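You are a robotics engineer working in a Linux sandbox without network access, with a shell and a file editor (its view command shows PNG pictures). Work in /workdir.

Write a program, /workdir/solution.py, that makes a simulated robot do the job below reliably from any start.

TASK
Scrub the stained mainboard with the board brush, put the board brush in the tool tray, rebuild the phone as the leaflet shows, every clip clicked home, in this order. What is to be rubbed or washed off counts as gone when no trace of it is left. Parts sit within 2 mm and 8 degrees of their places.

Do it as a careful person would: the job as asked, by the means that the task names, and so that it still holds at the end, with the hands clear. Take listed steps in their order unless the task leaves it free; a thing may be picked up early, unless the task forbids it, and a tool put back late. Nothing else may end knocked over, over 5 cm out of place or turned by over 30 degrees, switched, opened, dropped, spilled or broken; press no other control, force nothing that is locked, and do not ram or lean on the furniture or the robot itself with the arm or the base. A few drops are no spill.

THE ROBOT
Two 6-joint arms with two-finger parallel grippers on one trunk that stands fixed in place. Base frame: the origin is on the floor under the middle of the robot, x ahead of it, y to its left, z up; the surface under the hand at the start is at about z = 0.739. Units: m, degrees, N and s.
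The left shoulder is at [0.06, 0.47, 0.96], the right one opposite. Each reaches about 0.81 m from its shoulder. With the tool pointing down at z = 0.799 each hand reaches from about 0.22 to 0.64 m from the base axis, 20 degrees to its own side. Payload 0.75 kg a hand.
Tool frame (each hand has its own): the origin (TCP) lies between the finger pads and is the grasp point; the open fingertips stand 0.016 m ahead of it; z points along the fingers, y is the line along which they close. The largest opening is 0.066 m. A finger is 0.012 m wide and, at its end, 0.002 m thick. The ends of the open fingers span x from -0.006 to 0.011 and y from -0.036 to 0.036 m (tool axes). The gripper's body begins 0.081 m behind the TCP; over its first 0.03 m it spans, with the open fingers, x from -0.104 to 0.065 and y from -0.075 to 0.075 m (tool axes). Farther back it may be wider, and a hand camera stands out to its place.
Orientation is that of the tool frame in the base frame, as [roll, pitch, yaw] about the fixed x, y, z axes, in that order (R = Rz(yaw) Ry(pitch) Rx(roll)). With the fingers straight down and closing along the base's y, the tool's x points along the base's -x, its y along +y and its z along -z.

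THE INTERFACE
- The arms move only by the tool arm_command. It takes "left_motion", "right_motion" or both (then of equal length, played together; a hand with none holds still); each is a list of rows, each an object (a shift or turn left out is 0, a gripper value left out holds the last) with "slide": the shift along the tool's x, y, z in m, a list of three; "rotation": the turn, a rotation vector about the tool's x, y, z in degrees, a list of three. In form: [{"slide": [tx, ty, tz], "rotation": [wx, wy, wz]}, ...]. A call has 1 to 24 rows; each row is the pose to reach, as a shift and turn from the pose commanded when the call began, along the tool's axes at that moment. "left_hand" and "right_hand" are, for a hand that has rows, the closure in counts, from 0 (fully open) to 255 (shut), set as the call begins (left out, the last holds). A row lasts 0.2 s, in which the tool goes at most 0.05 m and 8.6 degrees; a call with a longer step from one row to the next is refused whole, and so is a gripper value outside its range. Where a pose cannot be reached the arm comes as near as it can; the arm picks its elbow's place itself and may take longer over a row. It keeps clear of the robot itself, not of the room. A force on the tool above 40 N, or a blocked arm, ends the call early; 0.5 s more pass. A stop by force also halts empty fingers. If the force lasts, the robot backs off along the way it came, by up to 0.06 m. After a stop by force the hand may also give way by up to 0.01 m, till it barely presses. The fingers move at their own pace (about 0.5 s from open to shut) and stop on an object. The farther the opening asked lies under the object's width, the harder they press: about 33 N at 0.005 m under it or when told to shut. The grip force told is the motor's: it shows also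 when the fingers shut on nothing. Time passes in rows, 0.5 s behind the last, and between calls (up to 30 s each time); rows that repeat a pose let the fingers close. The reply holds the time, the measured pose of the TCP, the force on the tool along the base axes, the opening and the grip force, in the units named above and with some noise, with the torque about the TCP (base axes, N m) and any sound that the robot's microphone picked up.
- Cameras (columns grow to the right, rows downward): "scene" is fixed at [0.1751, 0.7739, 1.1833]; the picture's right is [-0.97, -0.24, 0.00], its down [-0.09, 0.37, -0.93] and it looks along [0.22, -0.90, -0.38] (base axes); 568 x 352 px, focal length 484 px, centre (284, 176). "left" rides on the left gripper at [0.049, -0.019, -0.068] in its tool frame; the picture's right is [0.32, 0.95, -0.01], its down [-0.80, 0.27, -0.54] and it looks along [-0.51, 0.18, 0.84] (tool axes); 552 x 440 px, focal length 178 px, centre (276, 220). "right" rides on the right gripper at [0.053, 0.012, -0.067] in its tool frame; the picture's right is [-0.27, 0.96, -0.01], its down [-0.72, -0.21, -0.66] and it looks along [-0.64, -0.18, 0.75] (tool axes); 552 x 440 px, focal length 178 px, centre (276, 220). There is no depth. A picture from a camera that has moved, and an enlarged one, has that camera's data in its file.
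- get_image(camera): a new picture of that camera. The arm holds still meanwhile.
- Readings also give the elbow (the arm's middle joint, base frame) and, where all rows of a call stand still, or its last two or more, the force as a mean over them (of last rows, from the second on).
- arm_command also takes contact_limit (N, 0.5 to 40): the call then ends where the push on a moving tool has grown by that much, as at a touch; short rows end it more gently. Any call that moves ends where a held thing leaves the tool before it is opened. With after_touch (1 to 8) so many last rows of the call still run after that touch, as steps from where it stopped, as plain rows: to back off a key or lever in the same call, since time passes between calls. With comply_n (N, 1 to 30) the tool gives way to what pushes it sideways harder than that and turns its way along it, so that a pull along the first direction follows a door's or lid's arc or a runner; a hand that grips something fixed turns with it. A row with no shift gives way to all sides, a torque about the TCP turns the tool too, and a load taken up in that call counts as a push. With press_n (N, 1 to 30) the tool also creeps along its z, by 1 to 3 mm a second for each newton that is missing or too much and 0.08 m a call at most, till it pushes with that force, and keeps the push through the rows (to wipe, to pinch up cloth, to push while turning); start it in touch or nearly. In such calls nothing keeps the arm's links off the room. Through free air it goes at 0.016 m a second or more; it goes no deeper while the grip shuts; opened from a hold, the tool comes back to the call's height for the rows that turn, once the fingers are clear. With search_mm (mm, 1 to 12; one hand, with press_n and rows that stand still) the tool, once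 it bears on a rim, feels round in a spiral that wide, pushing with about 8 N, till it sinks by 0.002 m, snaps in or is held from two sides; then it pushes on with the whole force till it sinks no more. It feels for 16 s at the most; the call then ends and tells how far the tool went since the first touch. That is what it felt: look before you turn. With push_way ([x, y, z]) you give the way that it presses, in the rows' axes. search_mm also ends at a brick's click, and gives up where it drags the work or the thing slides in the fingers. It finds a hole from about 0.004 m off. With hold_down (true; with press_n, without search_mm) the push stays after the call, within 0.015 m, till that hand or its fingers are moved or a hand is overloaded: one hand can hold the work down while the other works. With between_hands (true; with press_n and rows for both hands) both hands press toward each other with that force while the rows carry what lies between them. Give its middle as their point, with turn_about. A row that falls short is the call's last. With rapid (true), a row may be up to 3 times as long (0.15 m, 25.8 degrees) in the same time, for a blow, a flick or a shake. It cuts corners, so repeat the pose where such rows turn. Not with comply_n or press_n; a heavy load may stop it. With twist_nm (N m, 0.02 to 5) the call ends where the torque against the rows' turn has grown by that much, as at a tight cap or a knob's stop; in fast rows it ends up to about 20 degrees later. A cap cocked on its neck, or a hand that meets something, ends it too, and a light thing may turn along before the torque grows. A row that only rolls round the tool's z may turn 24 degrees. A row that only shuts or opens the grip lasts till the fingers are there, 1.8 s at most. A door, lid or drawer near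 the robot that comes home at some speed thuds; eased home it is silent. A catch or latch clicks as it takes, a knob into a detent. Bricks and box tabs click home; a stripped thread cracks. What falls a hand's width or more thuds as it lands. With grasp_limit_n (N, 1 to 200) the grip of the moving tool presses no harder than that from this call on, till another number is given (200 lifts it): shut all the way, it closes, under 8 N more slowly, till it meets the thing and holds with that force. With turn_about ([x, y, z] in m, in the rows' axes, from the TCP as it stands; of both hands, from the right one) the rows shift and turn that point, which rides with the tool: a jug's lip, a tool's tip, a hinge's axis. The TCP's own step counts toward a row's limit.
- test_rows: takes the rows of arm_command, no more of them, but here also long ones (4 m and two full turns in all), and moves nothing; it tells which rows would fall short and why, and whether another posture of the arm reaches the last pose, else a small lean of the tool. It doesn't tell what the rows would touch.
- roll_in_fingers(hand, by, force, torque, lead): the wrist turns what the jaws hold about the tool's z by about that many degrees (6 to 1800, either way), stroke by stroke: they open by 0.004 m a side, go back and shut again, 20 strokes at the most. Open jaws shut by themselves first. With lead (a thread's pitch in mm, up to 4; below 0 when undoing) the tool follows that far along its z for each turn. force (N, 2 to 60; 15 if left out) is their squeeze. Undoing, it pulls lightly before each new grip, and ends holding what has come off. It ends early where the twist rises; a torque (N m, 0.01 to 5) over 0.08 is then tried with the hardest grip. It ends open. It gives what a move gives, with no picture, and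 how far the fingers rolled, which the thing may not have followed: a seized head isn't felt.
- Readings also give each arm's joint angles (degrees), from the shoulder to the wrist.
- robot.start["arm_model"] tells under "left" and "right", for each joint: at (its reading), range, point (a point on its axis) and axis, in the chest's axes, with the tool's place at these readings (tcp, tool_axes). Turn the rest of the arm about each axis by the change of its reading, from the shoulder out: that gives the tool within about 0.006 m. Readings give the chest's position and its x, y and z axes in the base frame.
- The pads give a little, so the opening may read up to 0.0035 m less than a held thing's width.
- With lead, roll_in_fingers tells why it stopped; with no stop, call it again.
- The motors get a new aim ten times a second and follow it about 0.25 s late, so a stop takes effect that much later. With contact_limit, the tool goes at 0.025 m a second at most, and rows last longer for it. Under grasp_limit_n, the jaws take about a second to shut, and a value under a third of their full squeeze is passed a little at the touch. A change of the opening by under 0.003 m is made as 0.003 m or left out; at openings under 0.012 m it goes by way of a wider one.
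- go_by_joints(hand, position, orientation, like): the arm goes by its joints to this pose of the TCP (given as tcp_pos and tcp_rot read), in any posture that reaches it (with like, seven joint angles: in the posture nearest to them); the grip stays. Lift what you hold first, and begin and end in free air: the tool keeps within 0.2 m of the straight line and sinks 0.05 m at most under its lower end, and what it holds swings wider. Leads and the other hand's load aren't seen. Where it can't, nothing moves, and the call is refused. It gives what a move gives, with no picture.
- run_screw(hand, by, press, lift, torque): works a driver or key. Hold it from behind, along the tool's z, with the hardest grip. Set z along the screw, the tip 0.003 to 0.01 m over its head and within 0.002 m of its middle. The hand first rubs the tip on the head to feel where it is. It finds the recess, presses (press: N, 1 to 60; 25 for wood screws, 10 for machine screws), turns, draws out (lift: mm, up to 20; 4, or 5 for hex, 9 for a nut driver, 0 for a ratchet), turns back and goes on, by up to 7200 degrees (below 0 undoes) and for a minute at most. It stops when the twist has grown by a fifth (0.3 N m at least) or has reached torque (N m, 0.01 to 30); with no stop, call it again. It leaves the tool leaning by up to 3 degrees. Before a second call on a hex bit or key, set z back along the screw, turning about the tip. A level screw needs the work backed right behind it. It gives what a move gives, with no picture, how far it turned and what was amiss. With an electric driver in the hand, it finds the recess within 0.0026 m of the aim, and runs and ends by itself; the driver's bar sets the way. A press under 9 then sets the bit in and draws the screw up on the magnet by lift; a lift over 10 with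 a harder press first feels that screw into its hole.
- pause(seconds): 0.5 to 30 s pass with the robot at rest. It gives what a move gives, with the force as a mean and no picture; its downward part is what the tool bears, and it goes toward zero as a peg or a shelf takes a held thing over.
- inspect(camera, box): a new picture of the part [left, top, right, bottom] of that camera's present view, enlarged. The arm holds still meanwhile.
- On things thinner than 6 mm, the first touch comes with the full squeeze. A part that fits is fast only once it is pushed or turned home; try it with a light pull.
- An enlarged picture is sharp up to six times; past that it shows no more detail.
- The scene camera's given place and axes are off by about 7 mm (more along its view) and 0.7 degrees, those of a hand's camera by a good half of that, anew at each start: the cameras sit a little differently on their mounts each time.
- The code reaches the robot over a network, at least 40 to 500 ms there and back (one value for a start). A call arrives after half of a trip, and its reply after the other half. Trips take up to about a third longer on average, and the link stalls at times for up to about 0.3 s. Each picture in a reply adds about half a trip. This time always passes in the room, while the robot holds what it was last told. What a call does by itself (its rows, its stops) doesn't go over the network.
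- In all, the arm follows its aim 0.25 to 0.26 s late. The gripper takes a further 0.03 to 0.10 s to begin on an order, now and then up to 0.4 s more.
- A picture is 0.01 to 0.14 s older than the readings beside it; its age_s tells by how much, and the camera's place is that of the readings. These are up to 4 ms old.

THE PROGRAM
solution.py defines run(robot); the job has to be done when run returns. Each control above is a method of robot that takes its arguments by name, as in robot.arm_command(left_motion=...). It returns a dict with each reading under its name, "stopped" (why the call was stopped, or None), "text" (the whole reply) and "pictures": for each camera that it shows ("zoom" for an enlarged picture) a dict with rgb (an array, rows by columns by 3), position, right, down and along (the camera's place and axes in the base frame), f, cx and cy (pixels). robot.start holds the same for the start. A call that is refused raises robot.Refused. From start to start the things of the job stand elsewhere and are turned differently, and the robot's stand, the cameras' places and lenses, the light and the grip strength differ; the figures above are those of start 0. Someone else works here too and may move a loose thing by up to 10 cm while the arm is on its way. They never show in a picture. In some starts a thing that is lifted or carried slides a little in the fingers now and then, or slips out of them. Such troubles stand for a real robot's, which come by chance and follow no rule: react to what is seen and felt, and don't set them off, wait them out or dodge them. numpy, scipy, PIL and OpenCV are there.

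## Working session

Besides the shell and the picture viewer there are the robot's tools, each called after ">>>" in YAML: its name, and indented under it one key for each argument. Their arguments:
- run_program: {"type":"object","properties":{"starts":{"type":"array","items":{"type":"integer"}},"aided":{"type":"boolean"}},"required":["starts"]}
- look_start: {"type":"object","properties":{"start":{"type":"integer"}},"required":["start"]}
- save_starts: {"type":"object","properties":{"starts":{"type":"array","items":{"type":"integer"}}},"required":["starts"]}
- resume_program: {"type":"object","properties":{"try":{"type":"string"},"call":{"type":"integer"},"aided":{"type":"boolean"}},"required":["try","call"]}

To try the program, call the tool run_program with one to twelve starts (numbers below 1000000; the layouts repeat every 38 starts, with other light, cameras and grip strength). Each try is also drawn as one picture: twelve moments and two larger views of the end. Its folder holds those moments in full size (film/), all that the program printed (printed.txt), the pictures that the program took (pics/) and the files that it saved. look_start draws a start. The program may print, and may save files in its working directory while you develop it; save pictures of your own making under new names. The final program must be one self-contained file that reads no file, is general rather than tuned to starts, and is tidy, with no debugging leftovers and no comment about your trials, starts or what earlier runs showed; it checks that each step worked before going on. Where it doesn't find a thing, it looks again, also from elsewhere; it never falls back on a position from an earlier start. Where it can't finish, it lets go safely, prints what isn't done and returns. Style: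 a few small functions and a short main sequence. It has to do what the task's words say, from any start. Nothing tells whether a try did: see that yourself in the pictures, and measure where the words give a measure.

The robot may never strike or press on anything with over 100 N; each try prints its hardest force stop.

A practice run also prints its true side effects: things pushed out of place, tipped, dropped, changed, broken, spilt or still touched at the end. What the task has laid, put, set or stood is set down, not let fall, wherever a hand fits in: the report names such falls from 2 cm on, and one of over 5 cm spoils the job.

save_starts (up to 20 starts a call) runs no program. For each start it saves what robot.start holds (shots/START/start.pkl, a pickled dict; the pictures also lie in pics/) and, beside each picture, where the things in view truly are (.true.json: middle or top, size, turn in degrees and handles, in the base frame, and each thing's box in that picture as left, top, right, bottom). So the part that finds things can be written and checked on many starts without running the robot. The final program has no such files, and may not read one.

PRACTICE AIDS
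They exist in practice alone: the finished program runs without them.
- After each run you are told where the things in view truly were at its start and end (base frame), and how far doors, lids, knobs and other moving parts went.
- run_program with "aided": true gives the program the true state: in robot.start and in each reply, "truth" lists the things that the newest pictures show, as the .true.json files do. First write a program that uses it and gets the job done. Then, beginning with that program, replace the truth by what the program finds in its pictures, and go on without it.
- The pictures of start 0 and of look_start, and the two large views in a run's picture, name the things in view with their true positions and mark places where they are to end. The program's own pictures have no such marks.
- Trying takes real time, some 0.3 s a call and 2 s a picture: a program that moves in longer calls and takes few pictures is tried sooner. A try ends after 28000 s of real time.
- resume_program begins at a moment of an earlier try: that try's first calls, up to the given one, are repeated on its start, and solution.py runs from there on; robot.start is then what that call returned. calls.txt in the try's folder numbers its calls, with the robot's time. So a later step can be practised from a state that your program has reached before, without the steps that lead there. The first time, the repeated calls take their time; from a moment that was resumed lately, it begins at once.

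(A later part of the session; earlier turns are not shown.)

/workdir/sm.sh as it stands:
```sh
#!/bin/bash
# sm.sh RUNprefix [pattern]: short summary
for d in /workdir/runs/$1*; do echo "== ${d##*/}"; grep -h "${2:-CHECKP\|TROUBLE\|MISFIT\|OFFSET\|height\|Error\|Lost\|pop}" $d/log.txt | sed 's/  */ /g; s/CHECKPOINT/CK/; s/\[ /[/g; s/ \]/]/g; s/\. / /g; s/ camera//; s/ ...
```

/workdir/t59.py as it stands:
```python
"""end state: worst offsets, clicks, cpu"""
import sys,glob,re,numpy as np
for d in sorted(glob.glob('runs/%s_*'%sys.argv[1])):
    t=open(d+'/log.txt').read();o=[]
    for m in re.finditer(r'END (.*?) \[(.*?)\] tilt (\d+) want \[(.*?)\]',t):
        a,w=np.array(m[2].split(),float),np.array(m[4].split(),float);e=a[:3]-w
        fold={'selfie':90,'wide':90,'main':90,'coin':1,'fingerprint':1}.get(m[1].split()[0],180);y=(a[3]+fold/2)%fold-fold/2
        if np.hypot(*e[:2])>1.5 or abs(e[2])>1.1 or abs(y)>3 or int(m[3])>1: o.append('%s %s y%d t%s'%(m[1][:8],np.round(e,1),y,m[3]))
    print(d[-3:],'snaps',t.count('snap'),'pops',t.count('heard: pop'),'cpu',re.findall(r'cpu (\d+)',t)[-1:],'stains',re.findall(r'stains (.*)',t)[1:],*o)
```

>>> run_program:
  starts: [304,309,314,316,325,333,308,324,330,337,340,311]
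  aided: true

```text
start 304: the program ran to its end; ended at 4315 s after 2797 calls; force stops 0; side effects: none; picture: runs/047_start304/film.png
truly, at the start (base frame, m): board brush middle [0.334, 0.058, 0.747], turned -104.0 degrees; stained mainboard middle [0.502, 0.229, 0.754], turned -98.0 degrees; tool tray top [0.283, -0.249, 0.743], turned -96.0 degrees; charging board middle [0.53, 0.153, 0.754], turned -121.0 degrees; flat battery middle [0.47, -0.299, 0.754], turned 73.0 degrees; main camera middle [0.381, 0.182, 0.742], turned 140.0 degrees; wide camera middle [0.459, 0.216, 0.746], turned -111.0 degrees; loudspeaker middle [0.468, 0.155, 0.754], turned 76.0 degrees; link ribbon middle [0.391, -0.28, 0.753], turned -104.0 degrees; board shield middle [0.387, -0.385, 0.753], turned 49.0 degrees; fingerprint sensor middle [0.463, 0.106, 0.753], turned 73.0 degrees; back cover middle [0.525, -0.374, 0.756], turned 71.0 degrees; camera bezel middle [0.451, -0.403, 0.753], turned -118.0 degrees; small parts tray middle [0.54, 0.174, 0.747], turned -98.0 degrees; phone frame middle [0.477, -0.075, 0.764], turned -39.0 degrees; tool tray middle [0.283, -0.249, 0.749], turned -96.0 degrees
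truly, at the end (base frame, m): board brush middle [0.29, -0.25, 0.75], turned -96.0 degrees; stained mainboard middle [0.454, -0.056, 0.764], turned -39.0 degrees; tool tray top [0.283, -0.249, 0.743], turned -96.0 degrees; earpiece middle [0.42, -0.039, 0.764], turned -39.0 degrees; coin motor middle [0.41, -0.051, 0.764], turned -99.0 degrees; charging board middle [0.516, -0.125, 0.764], turned -38.0 degrees; flat battery middle [0.49, -0.08, 0.764], turned -39.0 degrees; main camera middle [0.441, -0.017, 0.765], turned 141.0 degrees; wide camera middle [0.453, -0.027, 0.765], turned 141.0 degrees; selfie camera middle [0.429, -0.027, 0.764], turned 51.0 degrees; loudspeaker middle [0.537, -0.099, 0.764], turned 141.0 degrees; link ribbon middle [0.479, -0.113, 0.766], turned -39.0 degrees; board shield middle [0.444, -0.048, 0.766], turned -38.0 degrees; fingerprint sensor middle [0.449, -0.052, 0.768], turned 25.0 degrees; back cover middle [0.477, -0.074, 0.768], turned -39.0 degrees; camera bezel middle [0.447, -0.022, 0.77], turned -42.0 degrees

start 309: the program ran to its end; ended at 6171 s after 4764 calls; force stops 0; side effects: phone sensor is still touched; picture: runs/047_start309/film.png
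truly, at the start (base frame, m): board brush middle [0.395, 0.081, 0.757], turned -105.0 degrees; stained mainboard middle [0.546, 0.259, 0.764], turned -101.0 degrees; tool tray top [0.334, -0.171, 0.753], turned -96.0 degrees; charging board middle [0.568, 0.173, 0.764], turned 56.0 degrees; flat battery middle [0.533, -0.268, 0.765], turned 70.0 degrees; main camera middle [0.436, 0.212, 0.752], turned 96.0 degrees; wide camera middle [0.335, 0.109, 0.752], turned -87.0 degrees; loudspeaker middle [0.514, 0.188, 0.764], turned -102.0 degrees; link ribbon middle [0.466, -0.241, 0.763], turned -112.0 degrees; board shield middle [0.45, -0.342, 0.763], turned -107.0 degrees; back cover middle [0.583, -0.345, 0.767], turned 61.0 degrees; camera bezel middle [0.506, -0.37, 0.764], turned 52.0 degrees; tool tray middle [0.334, -0.171, 0.758], turned -96.0 degrees; phone frame middle [0.531, -0.062, 0.773], turned -47.0 degrees; phone jig middle [0.531, -0.062, 0.762], turned -47.0 degrees; large parts tray middle [0.52, -0.318, 0.758], turned -112.0 degrees
truly, at the end (base frame, m): board brush middle [0.332, -0.174, 0.759], turned 78.0 degrees; stained mainboard middle [0.513, -0.048, 0.774], turned -47.0 degrees; tool tray top [0.334, -0.171, 0.753], turned -96.0 degrees; earpiece middle [0.481, -0.025, 0.774], turned 133.0 degrees; coin motor middle [0.47, -0.037, 0.774], turned 78.0 degrees; charging board middle [0.565, -0.125, 0.774], turned -47.0 degrees; flat battery middle [0.544, -0.076, 0.774], turned -47.0 degrees; main camera middle [0.505, -0.008, 0.775], turned -47.0 degrees; wide camera middle [0.516, -0.019, 0.775], turned -137.0 degrees; selfie camera middle [0.492, -0.016, 0.774], turned 44.0 degrees; loudspeaker middle [0.589, -0.102, 0.774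], turned 134.0 degrees; link ribbon middle [0.53, -0.107, 0.776], turned -47.0 degrees; board shield middle [0.504, -0.038, 0.776], turned -50.0 degrees; fingerprint sensor middle [0.509, -0.043, 0.786], turned 165.0 degrees; back cover middle [0.583, -0.345, 0.767], turned 61.0 degrees; camera bezel middle [0.506, -0.37, 0.764], turned 52.0 degrees

start 314: the program ran to its end; ended at 3344 s after 2667 calls; force stops 0; side effects: none; picture: runs/047_start314/film.png
truly, at the start (base frame, m): board brush middle [0.33, 0.11, 0.746], turned -90.0 degrees; stained mainboard middle [0.479, 0.257, 0.753], turned -89.0 degrees; tool tray top [0.326, -0.182, 0.743], turned -95.0 degrees; charging board middle [0.52, 0.189, 0.754], turned 84.0 degrees; flat battery middle [0.505, -0.251, 0.755], turned 82.0 degrees; main camera middle [0.427, 0.386, 0.742], turned -87.0 degrees; wide camera middle [0.374, 0.054, 0.742], turned -19.0 degrees; loudspeaker middle [0.454, 0.178, 0.754], turned -72.0 degrees; link ribbon middle [0.432, -0.253, 0.754], turned -90.0 degrees; board shield middle [0.458, -0.36, 0.753], turned -69.0 degrees; fingerprint sensor middle [0.459, 0.124, 0.753], turned -119.0 degrees; back cover middle [0.577, -0.307, 0.757], turned -102.0 degrees; camera bezel middle [0.52, -0.352, 0.754], turned -100.0 degrees; tool tray middle [0.326, -0.182, 0.749], turned -95.0 degrees; phone frame middle [0.495, -0.048, 0.763], turned -80.0 degrees; phone jig middle [0.495, -0.048, 0.752], turned -80.0 degrees
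truly, at the end (base frame, m): board brush middle [0.328, -0.181, 0.749], turned -97.0 degrees; stained mainboard middle [0.49, -0.019, 0.763], turned -80.0 degrees; tool tray top [0.326, -0.182, 0.743], turned -95.0 degrees; earpiece middle [0.477, 0.017, 0.763], turned -80.0 degrees; coin motor middle [0.46, 0.014, 0.764], turned 79.0 degrees; charging board middle [0.492, -0.112, 0.764], turned -81.0 degrees; flat battery middle [0.502, -0.06, 0.764], turned -80.0 degrees; main camera middle [0.507, 0.018, 0.765], turned 10.0 degrees; wide camera middle [0.509, 0.003, 0.765], turned -80.0 degrees; selfie camera middle [0.491, 0.019, 0.764], turned -170.0 degrees; loudspeaker middle [0.524, -0.107, 0.764], turned -80.0 degrees; link ribbon middle [0.472, -0.078, 0.766], turned -81.0 degrees; board shield middle [0.489, -0.006, 0.766], turned -81.0 degrees; fingerprint sensor middle [0.49, -0.012, 0.768], turned -78.0 degrees; back cover middle [0.496, -0.048, 0.768], turned -80.0 degrees; camera bezel middle [0.508, 0.011, 0.77], turned 100.0 degrees

start 316: the program ran to its end; ended at 6787 s after 3844 calls; force stops 0; side effects: phone bezel is still touched; picture: runs/047_start316/film.png
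truly, at the start (base frame, m): board brush middle [0.428, 0.074, 0.748], turned -98.0 degrees; stained mainboard middle [0.563, 0.269, 0.755], turned -90.0 degrees; tool tray top [0.398, -0.201, 0.745], turned -103.0 degrees; charging board middle [0.601, 0.194, 0.756], turned -78.0 degrees; flat battery middle [0.576, -0.243, 0.756], turned -100.0 degrees; main camera middle [0.439, 0.21, 0.744], turned -66.0 degrees; wide camera middle [0.516, 0.3, 0.748], turned 92.0 degrees; loudspeaker middle [0.535, 0.197, 0.756], turned -100.0 degrees; link ribbon middle [0.493, -0.239, 0.754], turned 90.0 degrees; board shield middle [0.526, -0.359, 0.754], turned -101.0 degrees; back cover middle [0.662, -0.301, 0.757], turned -102.0 degrees; camera bezel middle [0.589, -0.356, 0.754], turned 60.0 degrees; tool tray middle [0.398, -0.201, 0.751], turned -103.0 degrees; small parts tray middle [0.608, 0.22, 0.748], turned -90.0 degrees; phone frame middle [0.57, -0.039, 0.765], turned -83.0 degrees; phone jig middle [0.57, -0.039, 0.754], turned -83.0 degrees
truly, at the end (base frame, m): board brush middle [0.41, -0.204, 0.751], turned -101.0 degrees; stained mainboard middle [0.566, -0.011, 0.765], turned -83.0 degrees; tool tray top [0.398, -0.201, 0.745], turned -103.0 degrees; earpiece middle [0.679, 0.126, 0.746], turned 100.0 degrees; coin motor middle [0.538, 0.025, 0.765], turned 21.0 degrees; charging board middle [0.564, -0.104, 0.766], turned -85.0 degrees; flat battery middle [0.577, -0.052, 0.766], turned -83.0 degrees; main camera middle [0.584, 0.026, 0.767], turned 97.0 degrees; wide camera middle [0.586, 0.011, 0.767], turned -82.0 degrees; loudspeaker middle [0.596, -0.099, 0.766], turned -82.0 degrees; link ribbon middle [0.546, -0.069, 0.768], turned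 97.0 degrees; board shield middle [0.565, 0.003, 0.768], turned -87.0 degrees; fingerprint sensor middle [0.565, -0.004, 0.77], turned -19.0 degrees; back cover middle [0.571, -0.039, 0.77], turned -84.0 degrees; camera bezel middle [0.587, 0.02, 0.779], turned 97.0 degrees; phone frame middle [0.57, -0.039, 0.765], turned -83.0 degrees

start 325: the program ran to its end; ended at 4254 s after 3000 calls; force stops 0; side effects: none; picture: runs/047_start325/film.png
truly, at the start (base frame, m): board brush middle [0.343, 0.025, 0.741], turned -80.0 degrees; stained mainboard middle [0.431, 0.245, 0.747], turned -79.0 degrees; tool tray top [0.388, -0.216, 0.737], turned -85.0 degrees; charging board middle [0.484, 0.181, 0.748], turned 92.0 degrees; flat battery middle [0.585, -0.261, 0.749], turned 64.0 degrees; main camera middle [0.378, 0.29, 0.74], turned 111.0 degrees; wide camera middle [0.33, 0.099, 0.745], turned -65.0 degrees; loudspeaker middle [0.425, 0.163, 0.748], turned -71.0 degrees; link ribbon middle [0.496, -0.274, 0.747], turned -80.0 degrees; board shield middle [0.544, -0.39, 0.747], turned 85.0 degrees; fingerprint sensor middle [0.433, 0.113, 0.747], turned -79.0 degrees; back cover middle [0.671, -0.309, 0.75], turned -91.0 degrees; camera bezel middle [0.609, -0.378, 0.747], turned -90.0 degrees; tool tray middle [0.388, -0.216, 0.742], turned -85.0 degrees; phone frame middle [0.527, -0.057, 0.757], turned -99.0 degrees; phone jig middle [0.527, -0.057, 0.746], turned -99.0 degrees
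truly, at the end (base frame, m): board brush middle [0.384, -0.219, 0.744], turned -85.0 degrees; stained mainboard middle [0.532, -0.027, 0.757], turned -99.0 degrees; tool tray top [0.388, -0.216, 0.737], turned -85.0 degrees; earpiece middle [0.531, 0.011, 0.758], turned 81.0 degrees; coin motor middle [0.514, 0.014, 0.758], turned 46.0 degrees; flat battery middle [0.529, -0.07, 0.758], turned -99.0 degrees; main camera middle [0.559, 0.003, 0.759], turned -9.0 degrees; wide camera middle [0.557, -0.013, 0.759], turned -100.0 degrees; selfie camera middle [0.545, 0.009, 0.758], turned -9.0 degrees; loudspeaker middle [0.535, -0.121, 0.758], turned -100.0 degrees; link ribbon middle [0.495, -0.077, 0.76], turned -99.0 degrees; board shield middle [0.534, -0.015, 0.76], turned -103.0 degrees; fingerprint sensor middle [0.533, -0.021, 0.762], turned -133.0 degrees; back cover middle [0.527, -0.056, 0.762], turned -100.0 degrees; camera bezel middle [0.559, -0.005, 0.764], turned -101.0 degrees; screen cloth middle [0.519, 0.448, 0.754], its own corners [[0.618, 0.476, 0.739], [0.577, 0.487, 0.734], [0.422, 0.498, 0.734], [0.553, 0.349, 0.74]], 24% lying open

start 333: the program ran to its end; ended at 4398 s after 3528 calls; force stops 0; side effects: none; picture: runs/047_start333/film.png
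truly, at the start (base frame, m): board brush middle [0.339, 0.03, 0.742], turned -89.0 degrees; stained mainboard middle [0.527, 0.224, 0.748], turned -87.0 degrees; tool tray top [0.39, -0.263, 0.738], turned -91.0 degrees; charging board middle [0.572, 0.147, 0.749], turned 117.0 degrees; flat battery middle [0.578, -0.282, 0.749], turned -89.0 degrees; main camera middle [0.489, 0.13, 0.741], turned -15.0 degrees; loudspeaker middle [0.51, 0.151, 0.749], turned 77.0 degrees; link ribbon middle [0.492, -0.288, 0.747], turned -86.0 degrees; board shield middle [0.532, -0.406, 0.747], turned 112.0 degrees; back cover middle [0.662, -0.332, 0.75], turned 98.0 degrees; camera bezel middle [0.606, -0.396, 0.748], turned -73.0 degrees; small parts tray middle [0.574, 0.177, 0.741], turned -87.0 degrees; tool tray middle [0.39, -0.263, 0.744], turned -91.0 degrees; screen cloth middle [0.637, 0.421, 0.755], its own corners [[0.739, 0.433, 0.74], [0.7, 0.451, 0.735], [0.549, 0.486, 0.735], [0.654, 0.318, 0.741]], 24% lying open; phone frame middle [0.567, -0.082, 0.758], turned -137.0 degrees; phone jig middle [0.567, -0.082, 0.747], turned -137.0 degrees
truly, at the end (base frame, m): board brush middle [0.399, -0.264, 0.744], turned -87.0 degrees; tool tray top [0.39, -0.263, 0.738], turned -91.0 degrees; charging board middle [0.511, -0.113, 0.759], turned -136.0 degrees; flat battery middle [0.561, -0.093, 0.759], turned -137.0 degrees; main camera middle [0.628, -0.054, 0.76], turned 43.0 degrees; loudspeaker middle [0.534, -0.137, 0.759], turned 43.0 degrees; link ribbon middle [0.529, -0.078, 0.761], turned -137.0 degrees; board shield middle [0.598, -0.052, 0.761], turned -137.0 degrees; fingerprint sensor middle [0.593, -0.057, 0.763], turned -85.0 degrees; back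 cover middle [0.567, -0.081, 0.763], turned -136.0 degrees; camera bezel middle [0.623, -0.058, 0.765], turned 49.0 degrees; tool tray middle [0.39, -0.263, 0.744], turned -91.0 degrees; large parts tray middle [0.589, -0.339, 0.742], turned -85.0 degrees; screen cloth middle [0.637, 0.421, 0.755], its own corners [[0.739, 0.433, 0.74], [0.7, 0.451, 0.735], [0.549, 0.486, 0.735], [0.654, 0.318, 0.741]], 24% lying open; grey barrel plug middle [0.615, -0.548, 0.739], turned 92.0 degrees; small parts tray middle [0.575, 0.177, 0.741], turned -87.0 degrees

start 308: the program ran to its end; ended at 6442 s after 4570 calls; force stops 1, the hardest at 40 N; side effects: none; picture: runs/047_start308/film.png
truly, at the start (base frame, m): board brush middle [0.41, 0.143, 0.744], turned -89.0 degrees; stained mainboard middle [0.505, 0.328, 0.751], turned -89.0 degrees; tool tray top [0.396, -0.142, 0.741], turned -92.0 degrees; charging board middle [0.545, 0.253, 0.751], turned -106.0 degrees; flat battery middle [0.583, -0.198, 0.752], turned 105.0 degrees; main camera middle [0.574, 0.364, 0.744], turned -22.0 degrees; wide camera middle [0.46, 0.262, 0.744], turned 0.0 degrees; loudspeaker middle [0.481, 0.254, 0.752], turned 71.0 degrees; link ribbon middle [0.502, -0.198, 0.75], turned 93.0 degrees; board shield middle [0.538, -0.304, 0.75], turned -115.0 degrees; fingerprint sensor middle [0.485, 0.198, 0.75], turned -89.0 degrees; back cover middle [0.668, -0.247, 0.753], turned -92.0 degrees; camera bezel middle [0.605, -0.305, 0.751], turned 97.0 degrees; tool tray middle [0.396, -0.142, 0.747], turned -92.0 degrees; phone frame middle [0.549, 0.008, 0.761], turned -111.0 degrees; phone jig middle [0.549, 0.008, 0.75], turned -111.0 degrees
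truly, at the end (base frame, m): board brush middle [0.39, -0.142, 0.749], turned -92.0 degrees; stained mainboard middle [0.559, 0.035, 0.761], turned -111.0 degrees; tool tray top [0.396, -0.142, 0.741], turned -92.0 degrees; earpiece middle [0.566, 0.073, 0.761], turned -111.0 degrees; coin motor middle [0.551, 0.079, 0.762], turned -95.0 degrees; charging board middle [0.513, -0.046, 0.761], turned -111.0 degrees; flat battery middle [0.548, -0.006, 0.762], turned -111.0 degrees; main camera middle [0.592, 0.059, 0.763], turned 69.0 degrees; wide camera middle [0.587, 0.045, 0.763], turned 158.0 degrees; selfie camera middle [0.579, 0.068, 0.762], turned 69.0 degrees; loudspeaker middle [0.543, -0.057, 0.762], turned 69.0 degrees; link ribbon middle [0.513, -0.006, 0.763], turned 69.0 degrees; board shield middle [0.564, 0.047, 0.764], turned -110.0 degrees; fingerprint sensor middle [0.562, 0.042, 0.765], turned -38.0 degrees; back cover middle [0.416, 0.024, 0.737], turned -15.0 degrees; camera bezel middle [0.589, 0.051, 0.767], turned -111.0 degrees

start 324: the program ran to its end; ended at 4173 s after 2612 calls; force stops 0; side effects: none; picture: runs/047_start324/film.png
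truly, at the start (base frame, m): board brush middle [0.293, 0.053, 0.739], turned -102.0 degrees; stained mainboard middle [0.386, 0.283, 0.746], turned -80.0 degrees; tool tray top [0.32, -0.179, 0.735], turned -81.0 degrees; coin motor middle [0.462, 0.165, 0.746], turned -80.0 degrees; charging board middle [0.44, 0.218, 0.746], turned 81.0 degrees; flat battery middle [0.541, -0.233, 0.747], turned 89.0 degrees; main camera middle [0.49, 0.15, 0.738], turned 139.0 degrees; wide camera middle [0.342, 0.203, 0.741], turned 93.0 degrees; loudspeaker middle [0.375, 0.207, 0.746], turned -53.0 degrees; link ribbon middle [0.46, -0.226, 0.745], turned 86.0 degrees; board shield middle [0.481, -0.336, 0.745], turned 101.0 degrees; fingerprint sensor middle [0.386, 0.152, 0.745], turned -80.0 degrees; back cover middle [0.614, -0.297, 0.749], turned 89.0 degrees; camera bezel middle [0.544, -0.345, 0.746], turned 68.0 degrees; phone frame middle [0.478, -0.011, 0.755], turned -28.0 degrees; phone jig middle [0.478, -0.011, 0.744], turned -28.0 degrees
truly, at the end (base frame, m): board brush middle [0.316, -0.18, 0.743], turned -80.0 degrees; stained mainboard middle [0.453, 0.002, 0.756], turned -28.0 degrees; tool tray top [0.32, -0.179, 0.735], turned -81.0 degrees; earpiece middle [0.416, 0.012, 0.756], turned 152.0 degrees; coin motor middle [0.409, -0.001, 0.756], turned 83.0 degrees; charging board middle [0.527, -0.054, 0.756], turned -29.0 degrees; flat battery middle [0.493, -0.014, 0.756], turned -28.0 degrees; main camera middle [0.433, 0.038, 0.757], turned 153.0 degrees; wide camera middle [0.447, 0.03, 0.757], turned 62.0 degrees; selfie camera middle [0.423, 0.026, 0.756], turned -118.0 degrees; loudspeaker middle [0.543, -0.025, 0.756], turned 150.0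 degrees; link ribbon middle [0.488, -0.049, 0.758], turned 152.0 degrees; board shield middle [0.442, 0.008, 0.758], turned -28.0 degrees; fingerprint sensor middle [0.447, 0.005, 0.76], turned -64.0 degrees; back cover middle [0.479, -0.012, 0.76], turned -28.0 degrees; camera bezel middle [0.439, 0.034, 0.762], turned 152.0 degrees

start 330: the program ran to its end; ended at 2899 s after 2265 calls; force stops 0; side effects: none; picture: runs/047_start330/film.png
truly, at the start (base frame, m): board brush middle [0.303, -0.033, 0.743], turned -89.0 degrees; stained mainboard middle [0.416, 0.174, 0.75], turned -94.0 degrees; tool tray top [0.226, -0.281, 0.739], turned -95.0 degrees; earpiece middle [0.523, 0.038, 0.75], turned -94.0 degrees; coin motor middle [0.526, 0.091, 0.75], turned -102.0 degrees; charging board middle [0.451, 0.092, 0.75], turned 68.0 degrees; flat battery middle [0.416, -0.339, 0.75], turned -97.0 degrees; main camera middle [0.524, 0.133, 0.746], turned 154.0 degrees; wide camera middle [0.514, -0.106, 0.738], turned 1.0 degrees; selfie camera middle [0.462, 0.039, 0.75], turned -100.0 degrees; loudspeaker middle [0.387, 0.104, 0.75], turned -77.0 degrees; link ribbon middle [0.333, -0.335, 0.749], turned 87.0 degrees; board shield middle [0.359, -0.451, 0.748], turned 108.0 degrees; fingerprint sensor middle [0.385, 0.047, 0.749], turned -94.0 degrees; back cover middle [0.5, -0.403, 0.752], turned 77.0 degrees; camera bezel middle [0.427, -0.46, 0.749], turned 94.0 degrees
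truly, at the end (base frame, m): board brush middle [0.221, -0.282, 0.746], turned -99.0 degrees; stained mainboard middle [0.426, -0.114, 0.76], turned -91.0 degrees; tool tray top [0.226, -0.281, 0.739], turned -95.0 degrees; charging board middle [0.41, -0.206, 0.76], turned -90.0 degrees; flat battery middle [0.43, -0.156, 0.761], turned -91.0 degrees; main camera middle [0.449, -0.08, 0.762], turned 179.0 degrees; loudspeaker middle [0.443, -0.206, 0.761], turned -91.0 degrees; link ribbon middle [0.397, -0.169, 0.762], turned 89.0 degrees; board shield middle [0.427, -0.101, 0.762], turned -91.0 degrees; fingerprint sensor middle [0.426, -0.107, 0.764], turned -127.0 degrees; back cover middle [0.426, -0.143, 0.764], turned -91.0 degrees; camera bezel middle [0.448, -0.088, 0.766], turned 89.0 degrees; large parts tray middle [0.42, -0.396, 0.743], turned -93.0 degrees; tool tray middle [0.226, -0.281, 0.745], turned -95.0 degrees; screen cloth middle [0.564, 0.347, 0.757], its own corners [[0.667, 0.346, 0.742], [0.63, 0.369, 0.737], [0.484, 0.421, 0.736], [0.57, 0.242, 0.742]], 24% lying open; grey barrel plug middle [0.431, -0.614, 0.74], turned 86.0 degrees

start 337: the program ran to its end; ended at 6213 s after 4996 calls; force stops 0; side effects: none; picture: runs/047_start337/film.png
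truly, at the start (base frame, m): board brush middle [0.39, 0.151, 0.746], turned -88.0 degrees; stained mainboard middle [0.478, 0.352, 0.753], turned -83.0 degrees; tool tray top [0.4, -0.128, 0.742], turned -90.0 degrees; charging board middle [0.525, 0.285, 0.753], turned 116.0 degrees; flat battery middle [0.604, -0.17, 0.754], turned 89.0 degrees; main camera middle [0.409, 0.305, 0.741], turned 92.0 degrees; wide camera middle [0.487, 0.334, 0.745], turned -34.0 degrees; loudspeaker middle [0.467, 0.279, 0.753], turned 115.0 degrees; link ribbon middle [0.517, -0.178, 0.753], turned 96.0 degrees; board shield middle [0.566, -0.287, 0.753], turned 91.0 degrees; fingerprint sensor middle [0.471, 0.221, 0.752], turned -83.0 degrees; back cover middle [0.687, -0.22, 0.756], turned -88.0 degrees; camera bezel middle [0.625, -0.283, 0.753], turned 105.0 degrees; tool tray middle [0.4, -0.128, 0.748], turned -90.0 degrees; phone frame middle [0.542, 0.046, 0.763], turned -76.0 degrees; phone jig middle [0.542, 0.046, 0.751], turned -76.0 degrees
truly, at the end (base frame, m): board brush middle [0.398, -0.129, 0.75], turned -89.0 degrees; tool tray top [0.4, -0.128, 0.742], turned -90.0 degrees; main camera middle [0.548, 0.113, 0.765], turned 14.0 degrees; wide camera middle [0.552, 0.098, 0.764], turned -165.0 degrees; fingerprint sensor middle [0.534, 0.081, 0.767], turned -29.0 degrees; back cover middle [0.542, 0.046, 0.767], turned -75.0 degrees; camera bezel middle [0.354, 0.033, 0.739], turned 102.0 degrees; tool tray middle [0.4, -0.128, 0.748], turned -90.0 degrees; phone jig middle [0.542, 0.046, 0.751], turned -76.0 degrees; phone frame middle [0.542, 0.046, 0.763], turned -76.0 degrees; small parts tray middle [0.528, 0.309, 0.746], turned -84.0 degrees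; large parts tray middle [0.612, -0.225, 0.747], turned -84.0 degrees; grey barrel plug middle [0.661, -0.415, 0.744], turned 98.0 degrees; red banana plug middle [0.66, -0.435, 0.744], turned 98.0 degrees; yellow banana plug middle [0.663, -0.455, 0.744], turned 98.0 degrees; black banana plug middle [0.665, -0.475, 0.744], turned 98.0 degrees

start 340: the program ran to its end; ended at 5613 s after 2451 calls; force stops 0; side effects: none; picture: runs/047_start340/film.png
truly, at the start (base frame, m): board brush middle [0.294, 0.141, 0.752], turned -71.0 degrees; stained mainboard middle [0.403, 0.383, 0.759], turned -81.0 degrees; tool tray top [0.35, -0.09, 0.748], turned -78.0 degrees; coin motor middle [0.481, 0.267, 0.759], turned 92.0 degrees; charging board middle [0.458, 0.316, 0.759], turned -66.0 degrees; flat battery middle [0.532, -0.136, 0.759], turned 81.0 degrees; wide camera middle [0.373, 0.448, 0.757], turned 52.0 degrees; selfie camera middle [0.532, 0.324, 0.759], turned 78.0 degrees; loudspeaker middle [0.395, 0.308, 0.759], turned -56.0 degrees; link ribbon middle [0.453, -0.137, 0.758], turned 93.0 degrees; board shield middle [0.494, -0.242, 0.758], turned 88.0 degrees; fingerprint sensor middle [0.401, 0.251, 0.758], turned -81.0 degrees; back cover middle [0.614, -0.186, 0.761], turned 83.0 degrees; camera bezel middle [0.551, -0.243, 0.758], turned 85.0 degrees; tool tray middle [0.35, -0.09, 0.755], turned -78.0 degrees; phone frame middle [0.474, 0.069, 0.769], turned -105.0 degrees
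truly, at the end (base frame, m): board brush middle [0.343, -0.093, 0.756], turned -79.0 degrees; stained mainboard middle [0.405, 0.383, 0.759], turned -81.0 degrees; tool tray top [0.35, -0.09, 0.748], turned -78.0 degrees; earpiece middle [0.485, 0.136, 0.769], turned -105.0 degrees; coin motor middle [0.469, 0.14, 0.769], turned 94.0 degrees; charging board middle [0.46, 0.316, 0.759], turned -66.0 degrees; flat battery middle [0.532, -0.136, 0.759], turned 81.0 degrees; main camera middle [0.545, 0.198, 0.747], turned 24.0 degrees; wide camera middle [0.374, 0.448, 0.757], turned 52.0 degrees; selfie camera middle [0.498, 0.132, 0.77], turned -16.0 degrees; loudspeaker middle [0.397, 0.308, 0.759], turned -56.0 degrees; link ribbon middle [0.453, -0.137, 0.758], turned 93.0 degrees; board shield middle [0.494, -0.242, 0.758], turned 88.0 degrees; fingerprint sensor middle [0.403, 0.251, 0.758], turned -81.0 degrees; back cover middle [0.614, -0.186, 0.761], turned 83.0 degrees; camera bezel middle [0.551, -0.243, 0.758], turned 85.0 degrees

start 311: the program ran to its end; ended at 5133 s after 3510 calls; force stops 9, the hardest at 40 N; side effects: phone main camera is still touched; picture: runs/047_start311/film.png
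truly, at the start (base frame, m): board brush middle [0.303, 0.071, 0.754], turned -95.0 degrees; stained mainboard middle [0.486, 0.209, 0.761], turned -96.0 degrees; tool tray top [0.279, -0.234, 0.75], turned -103.0 degrees; charging board middle [0.517, 0.129, 0.762], turned -83.0 degrees; flat battery middle [0.432, -0.315, 0.762], turned 90.0 degrees; loudspeaker middle [0.455, 0.14, 0.762], turned -120.0 degrees; link ribbon middle [0.358, -0.316, 0.76], turned -91.0 degrees; board shield middle [0.385, -0.425, 0.76], turned -87.0 degrees; back cover middle [0.506, -0.369, 0.763], turned 73.0 degrees; camera bezel middle [0.443, -0.425, 0.761], turned 93.0 degrees; phone frame middle [0.473, -0.094, 0.771], turned -88.0 degrees; tool tray middle [0.279, -0.234, 0.756], turned -103.0 degrees; phone jig middle [0.473, -0.094, 0.76], turned -88.0 degrees; small parts tray middle [0.526, 0.155, 0.754], turned -96.0 degrees
truly, at the end (base frame, m): board brush middle [0.277, -0.233, 0.757], turned -99.0 degrees; stained mainboard middle [0.5, 0.205, 0.764], turned -98.0 degrees; tool tray top [0.279, -0.234, 0.75], turned -103.0 degrees; earpiece middle [0.466, -0.023, 0.778], turned -89.0 degrees; coin motor middle [0.451, -0.023, 0.778], turned -168.0 degrees; charging board middle [0.52, 0.126, 0.762], turned -83.0 degrees; flat battery middle [0.432, -0.315, 0.762], turned 90.0 degrees; main camera middle [0.496, -0.026, 0.781], turned -172.0 degrees; wide camera middle [0.496, -0.042, 0.779], turned 5.0 degrees; loudspeaker middle [0.458, 0.138, 0.762], turned -121.0 degrees; board shield middle [0.385, -0.425, 0.76], turned -87.0 degrees; fingerprint sensor middle [0.452, 0.08, 0.761], turned -97.0 degrees; back cover middle [0.506, -0.369, 0.763], turned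 73.0 degrees; camera bezel middle [0.443, -0.425, 0.761], turned 93.0 degrees; phone frame middle [0.475, -0.09, 0.775], turned -89.0 degrees; phone jig middle [0.473, -0.095, 0.76], turned -88.0 degrees
```

```bash
cd /workdir && timeout 120 python3 -u t59.py 047; W=110 ./sm.sh 047 "FAILED\|Traceback\|Error"
```

```text
304 snaps 9 pops 0 cpu ['414'] stains ['[778, 65]', '[0, 0]']
308 snaps 9 pops 0 cpu ['599'] stains ['[0, 0]']
309 snaps 8 pops 0 cpu ['1037'] stains ['[259]', '[0, 0]', '[0, 0]', '[32, 0]', '[6, 0]']
311 snaps 1 pops 0 cpu ['1649'] stains ['[841, 0]', '[886]', '[0]']
314 snaps 9 pops 0 cpu ['416'] stains ['[0, 0]'] coin mot [-0.3 -0.7 -0.4] y0 t4 board sh [-0.3  0.4 -1.2] y-1 t0
316 snaps 8 pops 1 cpu ['744'] stains ['[0, 0]']
324 snaps 9 pops 0 cpu ['583'] stains ['[0, 0]']
325 snaps 9 pops 0 cpu ['610'] stains ['[0, 0]'] earpiece [-0.8  1.3 -0.4] y0 t0 board sh [-0.3  0.3 -1.2] y-4 t0 camera b [-0.8  1.6 -0.4] y-2 t0
330 snaps 9 pops 0 cpu ['413'] stains ['[0, 0]']
333 snaps 9 pops 0 cpu ['586'] stains ['[0, 0]'] selfie c [ 1.7 -0.3 -0.4] y0 t0 coin mot [ 1.4 -0.9 -0.4] y0 t0 board sh [-0.1 -0.1 -1.2] y0 t0 camera b [-1.  -0.5 -0.4] y6 t0
337 snaps 7 pops 0 cpu ['699'] stains ['[0, 0]']
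340 snaps 1 pops 0 cpu ['216'] stains ['[0, 0]']
== 047_start304
== 047_start308
[3886 5219s] FAILED back cover stopped in row 6 (left hand): the held thing left the tool; the commanded pose 
 if time.time() - c.t0 > getattr(c, 'cap', 6600): raise KeyError('TIME CAP')
KeyError: 'TIME CAP'
== 047_start309
[1704 2273s] FAILED mainboard the board brush has rolled over
 if time.time() - c.t0 > getattr(c, 'cap', 6600): raise KeyError('TIME CAP')
KeyError: 'TIME CAP'
== 047_start311
[2838 4261s] FAILED selfie stopped in row 1 (left hand): the force on the tool passed its limit at 40 N (the r
 if time.time() - c.t0 > getattr(c, 'cap', 6600): raise KeyError('TIME CAP')
KeyError: 'TIME CAP'
== 047_start314
== 047_start316
[988 1808s] FAILED selfie no arm can carry the selfie camera to its place
[1461 2678s] FAILED earpiece no arm can carry the earpiece to its place
 if time.time() - c.t0 > getattr(c, 'cap', 6600): raise KeyError('TIME CAP')
KeyError: 'TIME CAP'
== 047_start324
== 047_start325
== 047_start330
== 047_start333
== 047_start337
[3808 4765s] FAILED link ribbon the fingers do not get round the link ribbon
 if time.time() - c.t0 > getattr(c, 'cap', 6600): raise KeyError('TIME CAP')
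KeyError: 'TIME CAP'
== 047_start340
 if time.time() - c.t0 > getattr(c, 'cap', 6600): raise KeyError('TIME CAP')
KeyError: 'TIME CAP'
```

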